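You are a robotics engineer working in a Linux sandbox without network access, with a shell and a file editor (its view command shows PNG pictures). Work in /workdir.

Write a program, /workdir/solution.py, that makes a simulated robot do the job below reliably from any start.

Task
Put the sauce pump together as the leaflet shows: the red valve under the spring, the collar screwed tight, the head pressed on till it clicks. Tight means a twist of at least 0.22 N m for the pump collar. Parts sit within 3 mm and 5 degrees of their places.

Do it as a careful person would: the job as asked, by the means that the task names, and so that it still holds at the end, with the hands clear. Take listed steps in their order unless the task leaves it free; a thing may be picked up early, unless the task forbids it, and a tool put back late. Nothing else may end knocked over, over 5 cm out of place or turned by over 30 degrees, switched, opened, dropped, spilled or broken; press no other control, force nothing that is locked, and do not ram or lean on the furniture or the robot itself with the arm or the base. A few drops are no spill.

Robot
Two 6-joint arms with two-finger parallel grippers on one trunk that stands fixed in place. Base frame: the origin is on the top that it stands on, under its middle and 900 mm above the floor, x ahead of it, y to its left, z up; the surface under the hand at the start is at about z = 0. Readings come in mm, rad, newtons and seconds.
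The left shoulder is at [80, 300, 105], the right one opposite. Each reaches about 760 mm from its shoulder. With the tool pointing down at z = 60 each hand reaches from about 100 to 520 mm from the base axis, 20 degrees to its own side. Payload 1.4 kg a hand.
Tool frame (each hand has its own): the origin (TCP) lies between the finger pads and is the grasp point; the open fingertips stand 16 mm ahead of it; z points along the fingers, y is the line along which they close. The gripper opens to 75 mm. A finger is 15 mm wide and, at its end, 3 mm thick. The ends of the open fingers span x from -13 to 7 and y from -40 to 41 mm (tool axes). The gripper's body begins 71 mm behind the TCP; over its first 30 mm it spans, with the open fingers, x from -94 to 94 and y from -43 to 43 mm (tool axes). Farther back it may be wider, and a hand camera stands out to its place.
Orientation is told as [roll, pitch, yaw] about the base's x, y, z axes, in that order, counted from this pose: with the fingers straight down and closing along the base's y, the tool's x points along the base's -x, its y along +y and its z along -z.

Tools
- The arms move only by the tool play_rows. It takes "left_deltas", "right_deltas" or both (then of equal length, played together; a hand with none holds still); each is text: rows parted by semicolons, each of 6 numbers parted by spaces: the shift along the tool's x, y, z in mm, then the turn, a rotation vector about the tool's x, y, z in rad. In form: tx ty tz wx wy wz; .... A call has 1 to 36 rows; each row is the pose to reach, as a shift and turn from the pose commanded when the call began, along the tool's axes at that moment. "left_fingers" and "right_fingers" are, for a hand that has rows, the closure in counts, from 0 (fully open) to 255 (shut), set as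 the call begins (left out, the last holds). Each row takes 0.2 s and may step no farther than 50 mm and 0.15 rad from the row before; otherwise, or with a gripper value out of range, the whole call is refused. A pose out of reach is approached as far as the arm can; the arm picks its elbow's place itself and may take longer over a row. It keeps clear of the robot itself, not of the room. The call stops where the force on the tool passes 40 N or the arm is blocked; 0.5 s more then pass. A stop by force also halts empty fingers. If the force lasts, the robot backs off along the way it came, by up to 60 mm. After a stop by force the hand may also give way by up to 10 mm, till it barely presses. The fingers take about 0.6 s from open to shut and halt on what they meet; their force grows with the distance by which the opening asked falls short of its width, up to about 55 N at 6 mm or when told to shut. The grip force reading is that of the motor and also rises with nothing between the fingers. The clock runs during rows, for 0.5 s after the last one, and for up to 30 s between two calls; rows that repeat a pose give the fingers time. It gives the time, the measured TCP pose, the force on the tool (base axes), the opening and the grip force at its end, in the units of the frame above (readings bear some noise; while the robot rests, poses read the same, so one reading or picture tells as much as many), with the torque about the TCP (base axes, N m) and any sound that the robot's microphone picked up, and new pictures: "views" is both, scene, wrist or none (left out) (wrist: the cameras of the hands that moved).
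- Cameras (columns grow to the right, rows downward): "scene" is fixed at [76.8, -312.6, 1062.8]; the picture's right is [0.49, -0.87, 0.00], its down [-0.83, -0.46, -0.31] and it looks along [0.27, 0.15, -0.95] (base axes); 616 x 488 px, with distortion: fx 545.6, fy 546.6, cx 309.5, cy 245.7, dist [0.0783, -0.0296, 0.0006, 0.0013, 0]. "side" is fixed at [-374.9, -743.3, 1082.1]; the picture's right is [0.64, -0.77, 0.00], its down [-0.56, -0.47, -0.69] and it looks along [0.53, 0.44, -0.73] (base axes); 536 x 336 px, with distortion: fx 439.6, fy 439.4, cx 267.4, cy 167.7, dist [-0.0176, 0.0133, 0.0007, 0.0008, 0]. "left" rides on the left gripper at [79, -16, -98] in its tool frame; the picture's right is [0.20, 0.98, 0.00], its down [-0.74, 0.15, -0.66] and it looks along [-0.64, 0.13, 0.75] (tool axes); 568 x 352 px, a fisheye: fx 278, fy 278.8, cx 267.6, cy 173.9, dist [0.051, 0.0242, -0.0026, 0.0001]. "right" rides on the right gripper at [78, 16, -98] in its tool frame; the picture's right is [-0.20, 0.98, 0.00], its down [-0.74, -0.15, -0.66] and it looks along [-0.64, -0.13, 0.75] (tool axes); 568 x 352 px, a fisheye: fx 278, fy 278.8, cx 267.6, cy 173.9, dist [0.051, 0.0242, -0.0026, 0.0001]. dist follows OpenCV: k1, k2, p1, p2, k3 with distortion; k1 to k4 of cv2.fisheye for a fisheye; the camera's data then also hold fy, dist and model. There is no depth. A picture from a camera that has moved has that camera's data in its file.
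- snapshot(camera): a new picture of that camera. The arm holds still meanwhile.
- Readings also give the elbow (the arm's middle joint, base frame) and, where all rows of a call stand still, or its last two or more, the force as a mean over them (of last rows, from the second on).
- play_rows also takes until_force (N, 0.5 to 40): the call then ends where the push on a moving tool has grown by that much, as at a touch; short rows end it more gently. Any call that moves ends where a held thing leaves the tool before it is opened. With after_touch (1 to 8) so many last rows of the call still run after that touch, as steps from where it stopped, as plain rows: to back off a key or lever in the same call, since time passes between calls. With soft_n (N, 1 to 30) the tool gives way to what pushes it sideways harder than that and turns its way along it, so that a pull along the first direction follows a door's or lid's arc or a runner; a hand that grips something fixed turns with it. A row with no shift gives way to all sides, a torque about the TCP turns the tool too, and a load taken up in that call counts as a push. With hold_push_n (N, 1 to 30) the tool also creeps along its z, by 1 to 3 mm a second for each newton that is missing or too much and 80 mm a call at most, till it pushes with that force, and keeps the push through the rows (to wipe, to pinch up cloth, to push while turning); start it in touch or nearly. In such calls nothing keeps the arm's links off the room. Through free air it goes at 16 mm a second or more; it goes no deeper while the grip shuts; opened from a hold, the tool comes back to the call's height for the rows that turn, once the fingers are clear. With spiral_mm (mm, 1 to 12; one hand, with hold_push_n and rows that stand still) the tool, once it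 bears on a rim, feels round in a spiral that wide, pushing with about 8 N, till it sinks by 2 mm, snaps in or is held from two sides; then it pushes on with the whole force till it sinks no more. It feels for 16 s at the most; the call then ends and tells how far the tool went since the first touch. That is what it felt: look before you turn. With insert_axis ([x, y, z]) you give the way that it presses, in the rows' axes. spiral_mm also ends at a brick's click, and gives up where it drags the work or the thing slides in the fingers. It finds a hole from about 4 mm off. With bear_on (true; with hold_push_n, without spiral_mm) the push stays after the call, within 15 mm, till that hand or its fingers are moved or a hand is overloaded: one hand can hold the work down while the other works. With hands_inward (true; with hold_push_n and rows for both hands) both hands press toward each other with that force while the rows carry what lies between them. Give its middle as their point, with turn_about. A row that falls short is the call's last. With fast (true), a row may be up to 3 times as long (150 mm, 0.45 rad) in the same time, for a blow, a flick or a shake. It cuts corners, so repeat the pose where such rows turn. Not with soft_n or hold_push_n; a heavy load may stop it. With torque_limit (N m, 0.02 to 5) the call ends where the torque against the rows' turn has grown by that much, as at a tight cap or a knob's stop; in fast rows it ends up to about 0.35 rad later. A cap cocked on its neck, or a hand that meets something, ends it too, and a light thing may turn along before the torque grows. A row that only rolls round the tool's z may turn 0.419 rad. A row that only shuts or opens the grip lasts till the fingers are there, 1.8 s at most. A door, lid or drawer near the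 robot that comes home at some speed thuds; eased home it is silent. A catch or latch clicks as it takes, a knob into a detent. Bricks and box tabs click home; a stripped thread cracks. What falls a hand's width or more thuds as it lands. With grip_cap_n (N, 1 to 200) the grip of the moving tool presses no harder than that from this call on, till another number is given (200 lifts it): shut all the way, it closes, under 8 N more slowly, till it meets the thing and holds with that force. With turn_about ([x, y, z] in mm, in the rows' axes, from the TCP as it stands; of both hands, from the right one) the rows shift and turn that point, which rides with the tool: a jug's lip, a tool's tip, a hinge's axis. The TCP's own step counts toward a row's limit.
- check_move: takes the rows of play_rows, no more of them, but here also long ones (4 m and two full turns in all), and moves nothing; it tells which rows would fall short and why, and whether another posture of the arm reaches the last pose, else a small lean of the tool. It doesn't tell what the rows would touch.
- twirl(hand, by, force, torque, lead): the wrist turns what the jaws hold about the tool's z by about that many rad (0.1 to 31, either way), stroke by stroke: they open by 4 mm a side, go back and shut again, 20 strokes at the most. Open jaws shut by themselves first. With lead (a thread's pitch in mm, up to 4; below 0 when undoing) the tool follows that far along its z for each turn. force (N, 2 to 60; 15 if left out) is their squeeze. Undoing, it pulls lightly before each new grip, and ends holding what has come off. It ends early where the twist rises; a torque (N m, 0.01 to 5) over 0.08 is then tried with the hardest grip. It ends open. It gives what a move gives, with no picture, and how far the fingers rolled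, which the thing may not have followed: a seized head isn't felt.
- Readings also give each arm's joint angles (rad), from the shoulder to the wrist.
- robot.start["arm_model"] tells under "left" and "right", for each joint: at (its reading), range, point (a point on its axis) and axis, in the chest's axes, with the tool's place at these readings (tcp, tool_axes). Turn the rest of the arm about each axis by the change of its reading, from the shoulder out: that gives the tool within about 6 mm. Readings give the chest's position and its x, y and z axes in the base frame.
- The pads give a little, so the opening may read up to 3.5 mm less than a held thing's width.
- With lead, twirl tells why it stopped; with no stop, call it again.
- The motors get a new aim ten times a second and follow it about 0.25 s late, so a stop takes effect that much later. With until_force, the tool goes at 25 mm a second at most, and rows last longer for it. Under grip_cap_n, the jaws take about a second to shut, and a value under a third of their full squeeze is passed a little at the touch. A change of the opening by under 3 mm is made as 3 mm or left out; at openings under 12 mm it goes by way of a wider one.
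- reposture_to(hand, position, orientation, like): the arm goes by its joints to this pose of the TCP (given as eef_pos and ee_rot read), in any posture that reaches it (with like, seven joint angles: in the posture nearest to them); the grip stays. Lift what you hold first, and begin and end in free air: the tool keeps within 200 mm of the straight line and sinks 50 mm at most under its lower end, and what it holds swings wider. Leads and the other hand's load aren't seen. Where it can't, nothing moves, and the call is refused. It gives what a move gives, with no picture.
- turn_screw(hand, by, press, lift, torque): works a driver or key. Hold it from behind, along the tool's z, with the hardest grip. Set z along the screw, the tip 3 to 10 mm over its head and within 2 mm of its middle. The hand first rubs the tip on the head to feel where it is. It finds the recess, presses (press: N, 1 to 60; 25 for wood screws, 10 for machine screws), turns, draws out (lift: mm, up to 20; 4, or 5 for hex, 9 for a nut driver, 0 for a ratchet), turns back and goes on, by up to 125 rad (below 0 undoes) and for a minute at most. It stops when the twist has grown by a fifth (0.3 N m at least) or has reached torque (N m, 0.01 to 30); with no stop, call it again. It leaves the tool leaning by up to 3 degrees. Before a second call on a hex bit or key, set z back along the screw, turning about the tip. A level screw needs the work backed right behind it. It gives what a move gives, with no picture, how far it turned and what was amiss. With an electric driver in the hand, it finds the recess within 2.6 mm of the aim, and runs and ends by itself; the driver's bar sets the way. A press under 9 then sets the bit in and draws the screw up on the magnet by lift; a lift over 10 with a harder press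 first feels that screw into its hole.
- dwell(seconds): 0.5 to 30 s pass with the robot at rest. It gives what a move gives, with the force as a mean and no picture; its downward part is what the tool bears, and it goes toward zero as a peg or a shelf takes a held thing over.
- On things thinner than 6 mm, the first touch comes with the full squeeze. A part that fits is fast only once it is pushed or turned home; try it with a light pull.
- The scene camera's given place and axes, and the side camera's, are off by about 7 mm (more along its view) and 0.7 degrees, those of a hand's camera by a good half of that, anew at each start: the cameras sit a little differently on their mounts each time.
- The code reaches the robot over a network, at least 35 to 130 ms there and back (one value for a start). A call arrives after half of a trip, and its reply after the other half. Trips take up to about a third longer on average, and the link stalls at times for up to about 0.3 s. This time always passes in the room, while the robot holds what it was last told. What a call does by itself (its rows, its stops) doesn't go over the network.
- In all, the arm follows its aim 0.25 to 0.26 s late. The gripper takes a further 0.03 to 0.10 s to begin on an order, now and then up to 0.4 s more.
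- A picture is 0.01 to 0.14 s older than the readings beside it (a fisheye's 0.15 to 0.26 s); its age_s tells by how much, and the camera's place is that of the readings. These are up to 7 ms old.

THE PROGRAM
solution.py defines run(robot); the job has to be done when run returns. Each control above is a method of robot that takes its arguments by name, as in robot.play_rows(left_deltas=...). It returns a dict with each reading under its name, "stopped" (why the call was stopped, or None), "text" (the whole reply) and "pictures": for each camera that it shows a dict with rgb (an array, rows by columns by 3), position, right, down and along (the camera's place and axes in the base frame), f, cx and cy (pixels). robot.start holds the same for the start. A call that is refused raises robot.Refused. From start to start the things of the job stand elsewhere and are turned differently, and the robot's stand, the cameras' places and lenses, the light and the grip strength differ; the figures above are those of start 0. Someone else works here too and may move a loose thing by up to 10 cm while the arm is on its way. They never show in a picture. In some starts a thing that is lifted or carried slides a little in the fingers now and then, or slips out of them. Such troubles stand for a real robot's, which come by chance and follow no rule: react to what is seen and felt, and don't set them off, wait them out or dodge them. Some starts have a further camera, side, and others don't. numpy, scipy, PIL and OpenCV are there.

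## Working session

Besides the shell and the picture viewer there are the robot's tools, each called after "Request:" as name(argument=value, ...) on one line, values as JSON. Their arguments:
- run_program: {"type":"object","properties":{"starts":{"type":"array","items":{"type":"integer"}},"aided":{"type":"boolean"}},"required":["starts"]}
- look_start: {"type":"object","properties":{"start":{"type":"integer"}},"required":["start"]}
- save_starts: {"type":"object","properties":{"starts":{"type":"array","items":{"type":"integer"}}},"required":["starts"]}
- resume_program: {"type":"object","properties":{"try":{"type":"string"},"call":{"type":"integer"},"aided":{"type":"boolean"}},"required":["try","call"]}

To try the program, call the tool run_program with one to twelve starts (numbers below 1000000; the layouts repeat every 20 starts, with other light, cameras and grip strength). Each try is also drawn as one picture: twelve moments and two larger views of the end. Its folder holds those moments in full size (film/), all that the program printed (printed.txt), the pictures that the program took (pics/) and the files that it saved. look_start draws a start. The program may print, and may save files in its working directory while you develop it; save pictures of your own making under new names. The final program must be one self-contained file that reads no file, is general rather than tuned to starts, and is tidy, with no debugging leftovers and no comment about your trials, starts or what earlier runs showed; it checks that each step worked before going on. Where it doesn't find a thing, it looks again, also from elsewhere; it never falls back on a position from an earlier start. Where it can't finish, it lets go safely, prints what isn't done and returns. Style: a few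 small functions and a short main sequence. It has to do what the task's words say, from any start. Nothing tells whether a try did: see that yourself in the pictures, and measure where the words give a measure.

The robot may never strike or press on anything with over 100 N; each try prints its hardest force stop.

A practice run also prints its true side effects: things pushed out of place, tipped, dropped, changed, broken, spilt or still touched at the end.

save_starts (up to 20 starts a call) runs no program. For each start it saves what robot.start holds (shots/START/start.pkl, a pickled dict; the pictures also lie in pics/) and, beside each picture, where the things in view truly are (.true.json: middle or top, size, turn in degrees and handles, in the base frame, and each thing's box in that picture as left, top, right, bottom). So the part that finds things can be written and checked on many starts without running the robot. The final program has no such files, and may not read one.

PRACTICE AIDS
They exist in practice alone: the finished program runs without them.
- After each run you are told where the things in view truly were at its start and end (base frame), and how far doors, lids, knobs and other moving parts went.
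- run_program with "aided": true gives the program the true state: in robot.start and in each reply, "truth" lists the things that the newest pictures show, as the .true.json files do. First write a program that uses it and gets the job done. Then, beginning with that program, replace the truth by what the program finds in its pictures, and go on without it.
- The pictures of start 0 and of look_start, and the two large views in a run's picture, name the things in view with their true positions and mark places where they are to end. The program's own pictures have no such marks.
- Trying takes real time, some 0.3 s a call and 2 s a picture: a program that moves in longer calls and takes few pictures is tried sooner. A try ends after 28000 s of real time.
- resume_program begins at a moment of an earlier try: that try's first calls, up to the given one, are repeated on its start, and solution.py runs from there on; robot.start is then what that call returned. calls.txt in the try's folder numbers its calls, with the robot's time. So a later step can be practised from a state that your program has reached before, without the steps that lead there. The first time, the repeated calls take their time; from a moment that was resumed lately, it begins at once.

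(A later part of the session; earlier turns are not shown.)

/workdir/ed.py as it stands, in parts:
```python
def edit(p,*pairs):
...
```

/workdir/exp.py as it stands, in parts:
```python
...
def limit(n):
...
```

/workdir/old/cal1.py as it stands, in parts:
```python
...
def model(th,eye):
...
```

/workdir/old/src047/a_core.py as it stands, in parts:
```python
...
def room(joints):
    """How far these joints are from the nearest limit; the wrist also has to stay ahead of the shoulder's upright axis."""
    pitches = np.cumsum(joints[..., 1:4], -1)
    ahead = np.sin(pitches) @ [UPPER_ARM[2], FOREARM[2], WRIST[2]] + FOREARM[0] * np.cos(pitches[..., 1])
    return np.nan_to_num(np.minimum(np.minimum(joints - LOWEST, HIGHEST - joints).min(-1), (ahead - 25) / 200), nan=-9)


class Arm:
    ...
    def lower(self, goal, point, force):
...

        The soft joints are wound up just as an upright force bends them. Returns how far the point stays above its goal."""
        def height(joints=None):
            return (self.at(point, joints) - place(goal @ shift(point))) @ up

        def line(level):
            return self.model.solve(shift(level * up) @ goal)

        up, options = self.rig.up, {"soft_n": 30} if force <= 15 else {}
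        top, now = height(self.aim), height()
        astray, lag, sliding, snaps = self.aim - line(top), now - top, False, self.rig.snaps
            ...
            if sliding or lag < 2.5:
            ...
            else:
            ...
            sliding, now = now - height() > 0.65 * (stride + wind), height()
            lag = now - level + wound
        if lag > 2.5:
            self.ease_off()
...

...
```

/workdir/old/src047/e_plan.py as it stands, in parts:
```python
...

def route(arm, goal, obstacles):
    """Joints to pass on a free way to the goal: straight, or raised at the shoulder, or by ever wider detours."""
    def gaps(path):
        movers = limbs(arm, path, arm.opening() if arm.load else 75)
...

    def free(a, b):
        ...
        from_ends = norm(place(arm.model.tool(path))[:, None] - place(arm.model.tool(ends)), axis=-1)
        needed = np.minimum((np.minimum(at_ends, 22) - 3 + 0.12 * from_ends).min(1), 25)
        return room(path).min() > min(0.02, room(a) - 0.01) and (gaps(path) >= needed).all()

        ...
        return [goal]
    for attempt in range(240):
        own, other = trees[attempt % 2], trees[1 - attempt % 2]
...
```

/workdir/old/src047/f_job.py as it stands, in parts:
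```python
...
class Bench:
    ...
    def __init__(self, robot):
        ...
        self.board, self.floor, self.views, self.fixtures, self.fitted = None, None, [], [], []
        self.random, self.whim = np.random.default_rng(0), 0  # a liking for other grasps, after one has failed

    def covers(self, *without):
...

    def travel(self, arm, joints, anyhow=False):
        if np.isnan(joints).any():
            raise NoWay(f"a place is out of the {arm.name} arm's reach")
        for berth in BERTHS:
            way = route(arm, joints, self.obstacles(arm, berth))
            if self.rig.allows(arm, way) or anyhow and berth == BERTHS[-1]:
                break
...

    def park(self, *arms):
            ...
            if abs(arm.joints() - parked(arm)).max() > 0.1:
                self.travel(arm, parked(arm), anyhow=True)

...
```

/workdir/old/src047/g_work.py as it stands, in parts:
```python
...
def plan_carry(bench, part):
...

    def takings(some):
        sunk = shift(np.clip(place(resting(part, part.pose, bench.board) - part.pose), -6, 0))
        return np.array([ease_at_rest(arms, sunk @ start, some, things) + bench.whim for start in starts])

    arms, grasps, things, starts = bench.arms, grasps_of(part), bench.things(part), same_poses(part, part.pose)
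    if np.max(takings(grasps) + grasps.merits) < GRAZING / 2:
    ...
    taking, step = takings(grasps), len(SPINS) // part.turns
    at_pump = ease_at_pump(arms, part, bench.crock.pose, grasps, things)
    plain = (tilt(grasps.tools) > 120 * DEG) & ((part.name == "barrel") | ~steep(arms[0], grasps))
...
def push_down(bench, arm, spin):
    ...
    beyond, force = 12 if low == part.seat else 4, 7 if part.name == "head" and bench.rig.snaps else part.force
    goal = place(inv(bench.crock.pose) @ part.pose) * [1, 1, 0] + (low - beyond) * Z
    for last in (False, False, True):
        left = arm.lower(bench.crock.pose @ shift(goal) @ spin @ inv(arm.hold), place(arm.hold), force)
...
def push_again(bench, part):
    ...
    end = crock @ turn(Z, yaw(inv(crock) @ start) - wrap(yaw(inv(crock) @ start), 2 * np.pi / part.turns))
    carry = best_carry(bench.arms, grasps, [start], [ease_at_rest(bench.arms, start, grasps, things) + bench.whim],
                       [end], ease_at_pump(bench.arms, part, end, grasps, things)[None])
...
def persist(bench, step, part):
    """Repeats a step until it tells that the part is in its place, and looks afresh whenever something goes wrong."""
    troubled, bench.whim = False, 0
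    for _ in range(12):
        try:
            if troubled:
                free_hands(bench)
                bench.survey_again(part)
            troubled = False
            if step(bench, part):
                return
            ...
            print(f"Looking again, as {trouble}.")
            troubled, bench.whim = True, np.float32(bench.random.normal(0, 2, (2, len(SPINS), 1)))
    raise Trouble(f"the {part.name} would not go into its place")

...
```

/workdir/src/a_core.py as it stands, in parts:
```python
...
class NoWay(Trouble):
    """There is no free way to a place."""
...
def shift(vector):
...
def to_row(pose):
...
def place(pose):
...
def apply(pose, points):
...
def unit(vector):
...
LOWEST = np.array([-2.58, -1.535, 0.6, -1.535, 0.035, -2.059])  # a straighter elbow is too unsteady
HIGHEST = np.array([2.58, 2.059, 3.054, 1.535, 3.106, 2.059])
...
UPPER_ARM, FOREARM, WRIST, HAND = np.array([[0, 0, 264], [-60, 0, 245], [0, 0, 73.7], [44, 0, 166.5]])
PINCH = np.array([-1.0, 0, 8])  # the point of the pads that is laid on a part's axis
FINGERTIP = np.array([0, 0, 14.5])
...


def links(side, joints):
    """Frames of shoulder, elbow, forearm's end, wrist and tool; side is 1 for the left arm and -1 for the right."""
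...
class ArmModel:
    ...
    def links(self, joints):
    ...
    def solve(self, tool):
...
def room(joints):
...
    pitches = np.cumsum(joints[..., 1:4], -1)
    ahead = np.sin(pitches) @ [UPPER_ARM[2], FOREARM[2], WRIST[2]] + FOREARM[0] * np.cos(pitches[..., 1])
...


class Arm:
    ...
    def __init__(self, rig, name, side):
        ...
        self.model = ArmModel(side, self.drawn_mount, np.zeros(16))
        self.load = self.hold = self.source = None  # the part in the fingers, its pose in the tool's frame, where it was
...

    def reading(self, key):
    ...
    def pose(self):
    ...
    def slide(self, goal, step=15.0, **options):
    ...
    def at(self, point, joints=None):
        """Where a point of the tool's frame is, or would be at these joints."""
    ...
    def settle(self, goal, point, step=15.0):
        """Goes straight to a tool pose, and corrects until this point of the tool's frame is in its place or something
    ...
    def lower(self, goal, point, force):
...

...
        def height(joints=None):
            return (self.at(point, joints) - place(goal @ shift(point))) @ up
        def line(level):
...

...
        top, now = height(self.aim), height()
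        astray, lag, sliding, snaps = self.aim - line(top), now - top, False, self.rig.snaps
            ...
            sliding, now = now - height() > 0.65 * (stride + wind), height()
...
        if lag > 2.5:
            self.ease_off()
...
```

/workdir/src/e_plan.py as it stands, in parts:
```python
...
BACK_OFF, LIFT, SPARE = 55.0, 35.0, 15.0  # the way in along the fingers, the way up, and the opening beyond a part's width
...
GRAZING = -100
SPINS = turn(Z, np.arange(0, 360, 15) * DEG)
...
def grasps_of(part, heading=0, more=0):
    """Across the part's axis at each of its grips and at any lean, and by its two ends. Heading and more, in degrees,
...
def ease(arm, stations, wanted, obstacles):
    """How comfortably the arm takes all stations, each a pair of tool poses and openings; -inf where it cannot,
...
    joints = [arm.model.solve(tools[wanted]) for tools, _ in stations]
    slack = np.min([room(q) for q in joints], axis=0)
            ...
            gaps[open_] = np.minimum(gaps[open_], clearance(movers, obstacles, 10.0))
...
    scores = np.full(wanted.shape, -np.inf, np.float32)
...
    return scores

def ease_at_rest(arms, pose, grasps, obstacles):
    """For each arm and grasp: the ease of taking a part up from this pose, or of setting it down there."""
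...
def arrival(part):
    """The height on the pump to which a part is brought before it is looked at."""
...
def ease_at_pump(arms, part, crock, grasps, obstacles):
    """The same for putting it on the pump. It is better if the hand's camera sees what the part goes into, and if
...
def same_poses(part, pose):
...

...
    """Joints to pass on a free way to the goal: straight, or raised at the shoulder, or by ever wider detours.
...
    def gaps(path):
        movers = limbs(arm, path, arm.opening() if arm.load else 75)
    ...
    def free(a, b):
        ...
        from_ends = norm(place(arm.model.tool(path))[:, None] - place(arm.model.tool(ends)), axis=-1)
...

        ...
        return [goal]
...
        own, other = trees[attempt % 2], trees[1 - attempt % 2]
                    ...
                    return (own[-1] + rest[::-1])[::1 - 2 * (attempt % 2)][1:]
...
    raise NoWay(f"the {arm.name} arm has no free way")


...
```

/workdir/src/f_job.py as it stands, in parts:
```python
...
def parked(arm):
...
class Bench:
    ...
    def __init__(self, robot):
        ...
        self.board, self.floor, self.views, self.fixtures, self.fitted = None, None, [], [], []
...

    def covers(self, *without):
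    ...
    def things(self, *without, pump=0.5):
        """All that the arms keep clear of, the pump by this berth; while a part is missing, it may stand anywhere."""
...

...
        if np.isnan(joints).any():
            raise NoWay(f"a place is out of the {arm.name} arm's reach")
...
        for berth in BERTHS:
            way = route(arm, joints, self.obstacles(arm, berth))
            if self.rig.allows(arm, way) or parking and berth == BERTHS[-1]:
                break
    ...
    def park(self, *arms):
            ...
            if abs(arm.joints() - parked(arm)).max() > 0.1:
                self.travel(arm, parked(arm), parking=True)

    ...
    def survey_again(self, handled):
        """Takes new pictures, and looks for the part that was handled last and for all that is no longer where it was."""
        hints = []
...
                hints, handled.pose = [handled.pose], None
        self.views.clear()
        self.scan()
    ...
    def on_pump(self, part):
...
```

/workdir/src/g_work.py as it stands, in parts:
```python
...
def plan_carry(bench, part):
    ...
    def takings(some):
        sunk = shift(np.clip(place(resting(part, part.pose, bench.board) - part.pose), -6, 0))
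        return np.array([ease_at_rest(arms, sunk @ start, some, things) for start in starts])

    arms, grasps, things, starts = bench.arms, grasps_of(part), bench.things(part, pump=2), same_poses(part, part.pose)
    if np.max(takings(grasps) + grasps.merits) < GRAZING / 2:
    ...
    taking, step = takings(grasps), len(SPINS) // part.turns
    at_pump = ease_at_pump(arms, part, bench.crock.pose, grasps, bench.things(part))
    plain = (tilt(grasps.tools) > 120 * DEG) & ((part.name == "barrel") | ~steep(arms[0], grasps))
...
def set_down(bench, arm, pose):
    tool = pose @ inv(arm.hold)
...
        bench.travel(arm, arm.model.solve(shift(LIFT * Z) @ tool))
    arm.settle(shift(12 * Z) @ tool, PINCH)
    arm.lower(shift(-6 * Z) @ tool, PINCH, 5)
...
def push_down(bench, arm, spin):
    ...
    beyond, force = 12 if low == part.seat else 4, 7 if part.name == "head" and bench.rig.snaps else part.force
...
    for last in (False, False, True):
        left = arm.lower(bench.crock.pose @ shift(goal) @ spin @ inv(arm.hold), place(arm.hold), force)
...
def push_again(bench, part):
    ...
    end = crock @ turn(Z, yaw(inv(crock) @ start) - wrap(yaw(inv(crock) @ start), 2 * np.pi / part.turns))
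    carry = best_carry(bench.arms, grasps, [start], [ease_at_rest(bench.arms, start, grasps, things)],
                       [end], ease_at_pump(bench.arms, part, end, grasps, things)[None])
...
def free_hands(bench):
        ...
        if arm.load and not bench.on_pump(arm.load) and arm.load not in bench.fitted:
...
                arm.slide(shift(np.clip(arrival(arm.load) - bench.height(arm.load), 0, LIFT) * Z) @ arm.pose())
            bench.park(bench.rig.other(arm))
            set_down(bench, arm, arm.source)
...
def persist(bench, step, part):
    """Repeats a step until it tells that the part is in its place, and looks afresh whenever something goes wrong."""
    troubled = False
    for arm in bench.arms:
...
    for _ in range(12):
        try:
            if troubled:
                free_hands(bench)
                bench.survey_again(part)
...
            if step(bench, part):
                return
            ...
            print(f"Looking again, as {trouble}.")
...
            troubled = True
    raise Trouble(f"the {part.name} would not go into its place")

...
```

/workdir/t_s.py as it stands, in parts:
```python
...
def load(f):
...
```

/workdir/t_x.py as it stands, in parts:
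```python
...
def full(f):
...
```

```bash
cd /workdir && cat > p1.py <<'EOF'
from ed import *
edit('src/a_core.py',
('''FINGERTIP = np.array([0, 0, 14.5])
''','''FINGERTIP = np.array([0, 0, 14.5])
BULGES = np.array([(x, y, z) for x, half, zs in ((-99, 47, (-101, -52)), (98, 36, (-122, -80))) for y in (-half, 0, half) for z in zs])
'''),
('''    """How far these joints are from the nearest limit; the wrist also has to stay ahead of the shoulder's upright axis."""
''','''    """How far these joints are from the nearest limit. The wrist also has to stay ahead of the shoulder's upright axis,
    and the hand's bulges away from the upper arm."""
    shoulder, *_, tool = links(1, np.nan_to_num(joints))
    bulges = apply(inv(shoulder) @ tool, BULGES)
    apart = norm(bulges - np.clip(bulges, 0, UPPER_ARM), axis=-1).min(-1)
'''),
('''    return np.nan_to_num(np.minimum(np.minimum(joints - LOWEST, HIGHEST - joints).min(-1), (ahead - 25) / 200), nan=-9)
''','''    limits = np.minimum(joints - LOWEST, HIGHEST - joints).min(-1)
    return np.nan_to_num(np.min([limits, (ahead - 25) / 200, (apart - 70) / 200], axis=0), nan=-9)
'''),
('''        self.load = self.hold = self.source = None  # the part in the fingers, its pose in the tool's frame, where it was
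''','''        self.load = self.hold = self.source = None  # the part in the fingers, its pose in the tool's frame, where it was
        self.mishaps = []  # joints at or on the way to which something went wrong
'''),
('''        The soft joints are wound up just as an upright force bends them. Returns how far the point stays above its goal."""
''','''        The soft joints are wound up just as an upright force bends them, and the point is steered back if it drifts aside
        all the same. Returns how far it stays above its goal."""
'''),
('''            return self.model.solve(shift(level * up) @ goal)

        up, options = self.rig.up, {"soft_n": 30} if force <= 15 else {}
''','''            return self.model.solve(shift(level * up + steer) @ goal)

        up, steer, options = self.rig.up, 0 * Z, {"soft_n": 30} if force <= 15 else {}
'''),
('''            lag = now - level + wound
''','''            lag, drift = now - level + wound, self.at(point) - place(goal @ shift(point)) - now * up
            steer = np.clip(0.85 * steer - 0.7 * max(norm(drift) - 2, 0) * unit(drift) * (lag > 2.5), -8, 8)
'''))
edit('src/e_plan.py',
('''    """How comfortably the arm takes all stations, each a pair of tool poses and openings; -inf where it cannot,
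    and far below zero where it might graze something."""
''','''    """How comfortably the arm takes all stations, each a pair of tool poses and openings; -inf where it cannot,
    far below zero where it might graze something, and lower near its mishaps."""
'''),
('''    scores = np.full(wanted.shape, -np.inf, np.float32)
    scores[wanted] = np.where(gaps > -4.5, np.minimum(slack, 0.3) / 0.1 + gaps / 2 + GRAZING * (gaps < 3) * (1.3 - gaps / 20), -np.inf)
''','''    mishaps = sum(np.exp(-4 * norm(np.array(joints) - mishap, axis=-1).min(0) ** 2) for mishap in arm.mishaps)
    comfort = np.minimum(slack, 0.3) / 0.1 + gaps / 2 + GRAZING * (gaps < 3) * (1.3 - gaps / 20) - 7 * mishaps ** 2
    scores = np.full(wanted.shape, -np.inf, np.float32)
    scores[wanted] = np.where(gaps > -4.5, comfort, -np.inf)
'''),
('''def route(arm, goal, obstacles):
    """Joints to pass on a free way to the goal: straight, or raised at the shoulder, or by ever wider detours."""
''','''def route(arm, goal, obstacles, wide=25):
    """Joints to pass on a free way to the goal: straight, or raised at the shoulder, or by ever wider detours.
    It keeps that wide of things, or half as wide if it must."""
'''),
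('''np.minimum((np.minimum(at_ends, 22) - 3 + 0.12 * from_ends).min(1), 25)
        return room(path).min() > min(0.02, room(a) - 0.01) and''','''np.minimum((np.minimum(at_ends, 22) - 3 + wide / 200 * from_ends).min(1), wide)
        return room(path).min() > min(0.02, room(ends).min() - 0.01) and'''),
('for attempt in range(240):','for attempt in range(150):'),
('''    raise NoWay(f"the {arm.name} arm has no free way")
''','''    if wide > 20:
        return route(arm, goal, obstacles, wide / 2)
    raise NoWay(f"the {arm.name} arm has no free way")
'''))
edit('src/f_job.py',
('''        self.random, self.whim = np.random.default_rng(0), 0  # a liking for other grasps, after one has failed
''','''        self.errand = None  # the arm that was last sent to work, and the joints that it was sent to
'''),
('''    def travel(self, arm, joints, anyhow=False):
        if np.isnan(joints).any():
            raise NoWay(f"a place is out of the {arm.name} arm's reach")
''','''    def travel(self, arm, joints, parking=False):
        if np.isnan(joints).any():
            raise NoWay(f"a place is out of the {arm.name} arm's reach")
        self.errand = self.errand if parking else (arm, joints)
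'''),
('or anyhow and berth ==','or parking and berth =='),('parked(arm), anyhow=True)','parked(arm), parking=True)'),
('''        hints = []
        if handled.pose is not None and handled not in self.fitted and not (handled.name in SUNK and self.on_pump(handled)):
            hints, handled.pose = [handled.pose], None
''','''        hints = []
        if handled.pose is not None and handled not in self.fitted:
            if not (handled.name in SUNK and self.on_pump(handled) and self.height(handled) < handled.seat + handled.spare):
                hints, handled.pose = [handled.pose], None
'''))
edit('src/g_work.py',
('''ease_at_rest(arms, sunk @ start, some, things) + bench.whim for''','''ease_at_rest(arms, sunk @ start, some, things) for'''),
('''grasps_of(part), bench.things(part), same_poses(part, part.pose)''','''grasps_of(part), bench.things(part, pump=2), same_poses(part, part.pose)'''),
('''ease_at_pump(arms, part, bench.crock.pose, grasps, things)''','''ease_at_pump(arms, part, bench.crock.pose, grasps, bench.things(part))'''),
('''[ease_at_rest(bench.arms, start, grasps, things) + bench.whim]''','''[ease_at_rest(bench.arms, start, grasps, things)]'''),
('''    bench.travel(arm, arm.model.solve(shift(LIFT * Z) @ tool))
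    arm.settle(''','''    if norm(to_row(inv(tool) @ arm.pose()) / [50, 50, 50, 0.1, 0.1, 0.1]) > 1:
        bench.travel(arm, arm.model.solve(shift(LIFT * Z) @ tool))
    arm.settle('''),
('''    goal = place(inv(bench.crock.pose) @ part.pose) * [1, 1, 0] + (low - beyond) * Z
''','''    play = [1.5, 1.5, 0] if part.peg else [9, 9, 0]
    goal = np.clip(place(inv(bench.crock.pose) @ part.pose), np.negative(play), play) + (low - beyond) * Z
'''),
('''            arm.slide(shift(np.clip(arrival(arm.load) - bench.height(arm.load), 0, LIFT) * Z) @ arm.pose())
''','''            if norm(place(arm.load.pose - bench.crock.pose)[:2]) < 60:
                arm.slide(shift(np.clip(arrival(arm.load) - bench.height(arm.load), 0, LIFT) * Z) @ arm.pose())
'''),
('''    troubled, bench.whim = False, 0
    for _ in range(12):
        try:
            if troubled:
                free_hands(bench)
                bench.survey_again(part)
            troubled = False
''','''    troubled = False
    for arm in bench.arms:
        arm.mishaps.clear()
    for _ in range(12):
        try:
            if troubled:
                free_hands(bench)
                bench.survey_again(part)
            troubled, bench.errand = False, None
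'''),
('''            troubled, bench.whim = True, np.float32(bench.random.normal(0, 2, (2, len(SPINS), 1)))
''','''            if bench.errand and not troubled:
                bench.errand[0].mishaps.append(bench.errand[1])
            troubled = True
'''))
EOF
PYTHONPATH=. python p1.py && sed -i 's/a=A();a.name,a.side=n,s;/a=A();a.mishaps=[];a.name,a.side=n,s;/' t_x.py && rm -f v/poses27.pkl && python t_x5.py | tail -12 | cut -c1-200; time python t_p.py "range(20,40)" | sort
```

```text
[(19.4, 'body3', 'lid'), (20.4, 'body3', 'crock'), (24.4, 'body3', 'link')]
[(19.6, 'body3', 'lid'), (20.7, 'body3', 'crock'), (25.0, 'body3', 'link')]
[(25.4, 'body3', 'link'), (28.7, 'link6', 'link'), (30.0, 'body3', 'barrel')]
[(27.3, 'body3', 'link'), (28.8, 'link6', 'link'), (30.0, 'body3', 'barrel')]
[array([1.31, 0.93, 0.61, 0.67, 1.74, 0.3 ]), array([1.18, 0.23, 1.05, 1.  , 1.92, 0.51]), array([1.18, 0.35, 1.05, 1.  , 1.92, 0.51])]
[(19.6, 'body3', 'lid'), (20.6, 'body3', 'crock'), (23.6, 'palm2', 'lid')]
[(16.0, 'head7', 'plunger'), (22.6, 'finger1', 'plunger'), (23.6, 'finger0', 'plunger')]
[(19.4, 'body3', 'lid'), (19.8, 'body3', 'link'), (20.4, 'body3', 'crock')]
[(19.6, 'body3', 'lid'), (20.3, 'body3', 'link'), (20.7, 'body3', 'crock')]
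[(20.6, 'body3', 'link'), (22.9, 'link6', 'link'), (30.0, 'body3', 'barrel')]
[(22.2, 'body3', 'link'), (22.5, 'link6', 'link'), (26.9, 'palm2', 'link')]
[array([1.31, 0.93, 0.61, 0.67, 1.74, 0.3 ]), array([1.18, 0.23, 1.05, 1.  , 1.92, 0.51]), array([1.18, 0.35, 1.05, 1.  , 1.92, 0.51])]
20 lid l16/35; bar r15/25; val l14/35; spr r14/25; plu r17/25; col r14/45; fir r15/25; sec r17/25; hea r38/15>0>l16/45 (20s) ['head(0.20) 44mm 0deg']
21 lid r18/25; bar l13/45; val l14/35; spr l11/55; plu r18/25; col r17/45; fir r13/25; sec r15/55; hea r18/35 
22 lid l16/25; bar l15/25; val l15/25; spr r15/25; plu r18/25; col r17/45; fir r15/35; sec l28/65>30>r17/35 (30s); hea r18/35 
23 lid r18/25; bar r15/35; val l14/35; spr r23/65>90>l13/55 (7s); plu r18/25; col l17/45; fir r15/35; sec r17/35; hea r39/15>0>r18/35 (16s) 
24 lid r17/15; bar r25/105>90>l13/55 (19s); val r14/25; spr r14/25; plu r17/25; col r15/45; fir r15/25; sec r17/25; hea r16/35 ['barrel(0.31) 10mm 1deg']
25 lid r18/25; bar r15/25; val r10/45; spr r15/25; plu r18/35; col r15/45; fir r15/25; sec r17/35; hea r30/65>30>r17/35 (23s) 
26 lid r18/25; bar r16/25; val r13/25; spr r15/25; plu r18/25; col r17/45; fir r16/25; sec r17/25; hea r18/35 
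27 lid l17/25; bar l16/25; val l14/45; spr r14/35; plu r18/35; col r17/45; fir l34/25>0>l16/25 (27s); sec r17/35; hea r39/15>0>l18/35 (23s) 
28 lid r18/15; bar r-105/115>90>r11/55 (20s); val r10/45; spr r15/25; plu r18/25; col r16/45; fir r34/25>0>r16/25 (34s); sec r24/75>90>r14/55 (29s); hea r17/35 
29 lid l18/25; bar l35/75>0>r16/25 (20s); val l14/35; spr l14/35; plu r18/25; col r16/45; fir r16/25; sec r31/65>30>r18/25 (31s); hea r39/15>0>r17/35 (25s) 
30 lid l17/25; bar r20/115>90>l12/55 (17s); val l14/35; spr r15/25; plu r18/25; col r16/45; fir r15/25; sec l14/45; hea r15/35 
31 lid l18/25; bar r16/25; val l14/35; spr r26/75>90>r12/55 (8s); plu r18/25; col l17/45; fir r16/25; sec r18/25; hea r38/15>0>r18/35 (17s) 
32 lid l16/35; bar l12/45; val l14/35; spr r22/75>90>l12/55 (7s); plu l15/45; col l16/45; fir l13/45; sec r37/15>0>l16/45 (32s); hea r38/15>0>l16/45 (25s) 
33 lid l17/15; bar l16/25; val l15/25; spr l15/25; plu r18/25; col r17/45; fir l16/25; sec l-93/85>90>l17/55 (34s); hea r16/35 
34 lid r18/25; bar r14/35; val r10/15; spr r15/25; plu r18/25; col r17/45; fir r15/35; sec FAIL t90 (25s); hea r17/35 
35 lid l17/25; bar l15/25; val l15/25; spr r15/25; plu r18/35; col l17/45; fir r15/35; sec r31/65>30>l17/35 (26s); hea r35/25>0>r17/35 (24s) 
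36 lid r17/15; bar r24/105>90>r12/55 (15s); val r14/35; spr r15/25; plu r18/25; col r14/45; fir r32/25>0>r16/25 (33s); sec r18/25; hea r18/35 ['head(0.34) 11mm 3deg']
37 lid l15/25; bar l14/25; val l15/25; spr r14/45; plu l18/35; col l17/45; fir r13/45; sec r17/35; hea l17/45 
38 lid l18/25; bar l15/25; val l15/25; spr l15/25; plu l18/25; col l17/45; fir r15/35; sec l18/25; hea r39/25>0>l17/35 (25s) 
39 lid l17/25; bar l16/25; val l15/25; spr r15/25; plu l18/25; col l17/45; fir l15/25; sec l17/25; hea r12/45 
real	7m46.804s
user	15m13.148s
sys	0m2.834s
```

```bash
cd /workdir && wc -l src/*.py && cat src/e_plan.py
```

```text
   487 src/a_core.py
   253 src/b_shapes.py
   298 src/c_see.py
   107 src/d_calib.py
   199 src/e_plan.py
   244 src/f_job.py
   413 src/g_work.py
    22 src/h_main.py
  2023 total
# ---------------------------------------------------------------- planning

TIGHT = 0.42  # the twist that is given to the collar, in N m
BACK_OFF, LIFT, SPARE = 55.0, 35.0, 15.0  # the way in along the fingers, the way up, and the opening beyond a part's width
HOVER = 5.0  # how high over a rim a part is lined up with it
GRAZING = -100
SPINS = turn(Z, np.arange(0, 360, 15) * DEG)


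@dataclass
class Grasps:
    """Ways to hold a part, as arrays over heading and kind: the tool in the part's frame, the width held, and merit."""
    tools: np.ndarray
    widths: np.ndarray
    merits: np.ndarray


@cache
def grasps_of(part, heading=0, more=0):
    """Across the part's axis at each of its grips and at any lean, and by its two ends. Heading and more, in degrees,
    give the grasps in between."""
    kinds = [(height, width, lean + more, 0, rank) for rank, (height, width) in enumerate(part.grips) for lean in range(-145, 146, 10)]
    kinds += [(part.middle[2], part.length, 90, roll, 4) for roll in (-90, 90) if part.length < 50]
    height, width, lean, roll, rank = np.array(kinds, float).T
    tools = SPINS[:, None] @ tool_pose(height[:, None] * Z, heading * DEG, lean * DEG, roll * DEG) @ shift(-PINCH)
    widths = np.tile(width, (len(SPINS), 1))
    unlike = len(SPINS) // part.turns
    gaps = clearance(hand(tools[:unlike].reshape(-1, 4, 4), widths[:unlike].reshape(-1, 1) + 3), [part.at(np.eye(4))], 1.0)
    return Grasps(tools, widths, np.float32(np.where(np.resize(gaps, widths.shape) > 0.7, -rank, -np.inf)))


def ease(arm, stations, wanted, obstacles):
    """How comfortably the arm takes all stations, each a pair of tool poses and openings; -inf where it cannot,
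    far below zero where it might graze something, and lower near its mishaps."""
    joints = [arm.model.solve(tools[wanted]) for tools, _ in stations]
    slack = np.min([room(q) for q in joints], axis=0)
    gaps = np.where(slack > 0.04, 10.0, -9)
    for q, (_, openings) in zip(joints, stations):
        open_ = gaps > -4.5
        if open_.any():
            movers = limbs(arm, q[open_], np.minimum(openings[wanted][open_, None], 75))
            gaps[open_] = np.minimum(gaps[open_], clearance(movers, obstacles, 10.0))
    mishaps = sum(np.exp(-4 * norm(np.array(joints) - mishap, axis=-1).min(0) ** 2) for mishap in arm.mishaps)
    comfort = np.minimum(slack, 0.3) / 0.1 + gaps / 2 + GRAZING * (gaps < 3) * (1.3 - gaps / 20) - 7 * mishaps ** 2
    scores = np.full(wanted.shape, -np.inf, np.float32)
    scores[wanted] = np.where(gaps > -4.5, comfort, -np.inf)
    return scores


def ease_at_rest(arms, pose, grasps, obstacles):
    """For each arm and grasp: the ease of taking a part up from this pose, or of setting it down there."""
    tools, opening = pose @ grasps.tools, grasps.widths + SPARE
    stations = [(tools @ shift(-back * Z), opening + 75 * (back > 30)) for back in (0, 10, 22, BACK_OFF)]
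    stations.append((shift(LIFT * Z) @ tools, grasps.widths))
    lean = np.pi - tilt(tools)
    wanted = np.isfinite(grasps.merits).any(0) & (lean < 50 * DEG + place(tools)[..., 2] / 150)
    return np.array([ease(arm, stations, wanted, obstacles) - abs(lean - 20 * DEG) / (30 * DEG) for arm in arms], np.float32)


def lowest_hold(part, tools):
    """How far down on the pump the part can be carried, with the tool held like this in the part's frame."""
    fingertips = apply(tools, FINGER[:6])[..., 2].min(-1)
    return np.maximum(part.seat, (part.mouth if part.peg else part.seat) + 1.7 - fingertips)


def arrival(part):
    """The height on the pump to which a part is brought before it is looked at."""
    return part.mouth + 16 + part.gates[0].blocked / 2


def steep(arm, grasps):
    """Whether the hand's camera looks down on the part rather than at its side."""
    return unit(place(grasps.tools @ arm.model.mount - grasps.tools @ shift(PINCH)))[..., 2] > np.cos(38 * DEG)


def ease_at_pump(arms, part, crock, grasps, obstacles):
    """The same for putting it on the pump. It is better if the hand's camera sees what the part goes into, and if
    the other arm can look along the line on which the fingers close, as a part may swing about that line."""
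    height, lean = lowest_hold(part, grasps.tools), np.pi - tilt(grasps.tools)
    low, high = crock @ shift(height[..., None] * Z) @ grasps.tools, crock @ shift(arrival(part) * Z) @ grasps.tools
    opening = grasps.widths + SPARE
    stations = [(low, opening), (high, grasps.widths), (low @ shift(-BACK_OFF * Z), opening)]
    wanted = np.isfinite(grasps.merits) & (height <= part.free) & (lean < 110 * DEG) & (abs(grasps.tools[..., 2, 1]) < 0.5)
    below = place(inv(grasps.tools @ arms[0].model.mount) @ shift(-12 * Z))
    unseen = ramp(abs(np.arctan2(below[..., 1], below[..., 2])), 28 * DEG, 36 * DEG)
    merits = -abs(lean - 20 * DEG) / (20 * DEG) - 3 * steep(arms[0], grasps) - 4 * unseen
    return np.array([ease(arm, stations, wanted, obstacles) + merits
                     + 3 * abs(low[..., :2, 1] @ unit(place(crock)[:2] - [80, -300 * arm.side])) for arm in arms], np.float32)


def spun(eases):
    """The eases for each of the SPINS that the part may be given."""
    return np.array([np.roll(eases, -k, -2) for k in range(len(SPINS))])


def same_poses(part, pose):
    return [pose] + part.reversible * [pose @ shift(2 * part.middle) @ turn(X, np.pi)]


@dataclass
class Carry:
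    """One taking up and setting down: the part as it lies and as it is to lie, and the tool in its frame."""
    score: float
    arm: Arm
    start: np.ndarray
    end: np.ndarray
    tool: np.ndarray
    width: float


def best_carry(arms, grasps, starts, taking, ends, putting):
    """Taking and putting hold the eases at each of the starts and ends."""
    scores = np.array(taking)[:, None] + putting + grasps.merits
    start, end, arm, *grasp = np.unravel_index(scores.argmax(), scores.shape)
    return Carry(scores.max(), arms[arm], starts[start], ends[end], grasps.tools[tuple(grasp)], grasps.widths[tuple(grasp)])


def stops_at(spot, arms, part, board, grasps, obstacles):
    """Ways to leave a part at a spot: upright, tipped so that it falls upright, or on its side.

    For each: its poses over all spins, the ease of putting it so, and of taking it up again."""
    def eases(way):
        pose = resting(part, shift(spot) @ way @ shift(-part.middle), board)
        fits = clearance([part.at(pose @ SPINS)], obstacles) > 1
        return pose @ SPINS, spun(ease_at_rest(arms, pose, grasps, obstacles)) + np.float32(np.where(fits, 0, -np.inf))[:, None, None, None]

    poses, upright = eases(np.eye(4))
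    stops = [(poses, upright + 6, upright)]
    for spin in SPINS[::3]:
        if part.length < 30:
            stops.append((*eases(spin @ turn(Y, 30 * DEG) @ inv(spin)), upright))
        if part.name != "lid":
            poses, lying = eases(spin @ turn(Y, -90 * DEG))
            stops.append((poses, lying - 2, lying))
    return stops


def free_spots(part, board, things):
    """Places on the board with room all round for the part and a hand, the roomiest first."""
    spots = apply(board.pose, np.transpose(grid(np.arange(-80, 81, 20), np.arange(-250, 251, 25), [BOARD_TOP])))
    gaps = np.min([thing.distance(spots + 14 * Z) for thing in things if thing.name not in ("top", "board")], axis=0)
    gaps, chosen = np.minimum(gaps, 90) - norm(spots - place(part.pose), axis=1) / 20, []
    for spot in spots[np.argsort(-gaps)]:
        if all(norm(spot - other) > 90 for other in chosen):
            chosen.append(spot)
    return chosen[:3]


def axis_grasps(arms, crock, leans, heights, opening, obstacles):
    """For each arm and lean: the tool poses all round the pump at the first height, and its ease at all heights."""
    for arm, lean in itertools.product(arms, leans):
        tools = [crock @ tool_pose(height * Z, np.arange(72) * 5 * DEG, lean * DEG) @ shift(-PINCH) for height in heights]
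        stations = [(poses, np.full(72, opening)) for poses in (*tools, tools[0] @ shift(-BACK_OFF * Z))]
        yield arm, tools[0], ease(arm, stations, np.ones(72, bool), obstacles) - lean / 5


def route(arm, goal, obstacles, wide=25):
    """Joints to pass on a free way to the goal: straight, or raised at the shoulder, or by ever wider detours.
    It keeps that wide of things, or half as wide if it must."""
    def gaps(path):
        movers = limbs(arm, path, arm.opening() if arm.load else 75)
        if arm.load:
            movers.append(arm.load.at(arm.model.tool(path) @ arm.hold))
        return clearance(movers, obstacles, 30.0)

    def free(a, b):
        path = arm.between(a, b, 0.4)
        from_ends = norm(place(arm.model.tool(path))[:, None] - place(arm.model.tool(ends)), axis=-1)
        needed = np.minimum((np.minimum(at_ends, 22) - 3 + wide / 200 * from_ends).min(1), wide)
        return room(path).min() > min(0.02, room(ends).min() - 0.01) and (gaps(path) >= needed).all()

    ends, random = np.array([arm.joints(), goal]), np.random.default_rng(0)
    at_ends, trees = gaps(ends), [[[ends[0]]], [[goal]]]
    if free(*ends):
        return [goal]
    for attempt in range(150):
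        own, other = trees[attempt % 2], trees[1 - attempt % 2]
        way = own[random.integers(len(own)) * (attempt > 20)]
        stop = way[-1] - min(0.12 * (attempt // 2 + 1), 0.6) * np.eye(6)[1] if attempt < 10 else \
            way[-1] + random.normal([0, -0.2, 0, 0, 0, 0], 0.3)
        if free(way[-1], stop):
            own.append(way + [stop])
            for rest in sorted(other, key=lambda rest: norm(rest[-1] - stop))[:3]:
                if free(stop, rest[-1]):
                    return (own[-1] + rest[::-1])[::1 - 2 * (attempt % 2)][1:]
    if wide > 20:
        return route(arm, goal, obstacles, wide / 2)
    raise NoWay(f"the {arm.name} arm has no free way")


def lookouts(arm, target, distances, aside):
    """Joints from which the arm's camera sees a point just beyond its fingertips, or that far to the picture's side;
    with the camera's places."""
    heading, lean, roll, distance = grid(np.arange(0, 360, 12) * DEG, np.arange(5, 70, 10) * DEG,
                                         np.arange(-100, 101, 50) * DEG, distances)
    seen = apply(arm.model.mount, distance[:, None] * unit([aside, -0.24, 1]))
    joints = arm.model.solve(tool_pose(target, heading, lean, roll) @ shift(-seen))
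    joints = joints[room(joints) > 0.08]
    return joints, place(arm.model.tool(joints) @ arm.model.mount)
```

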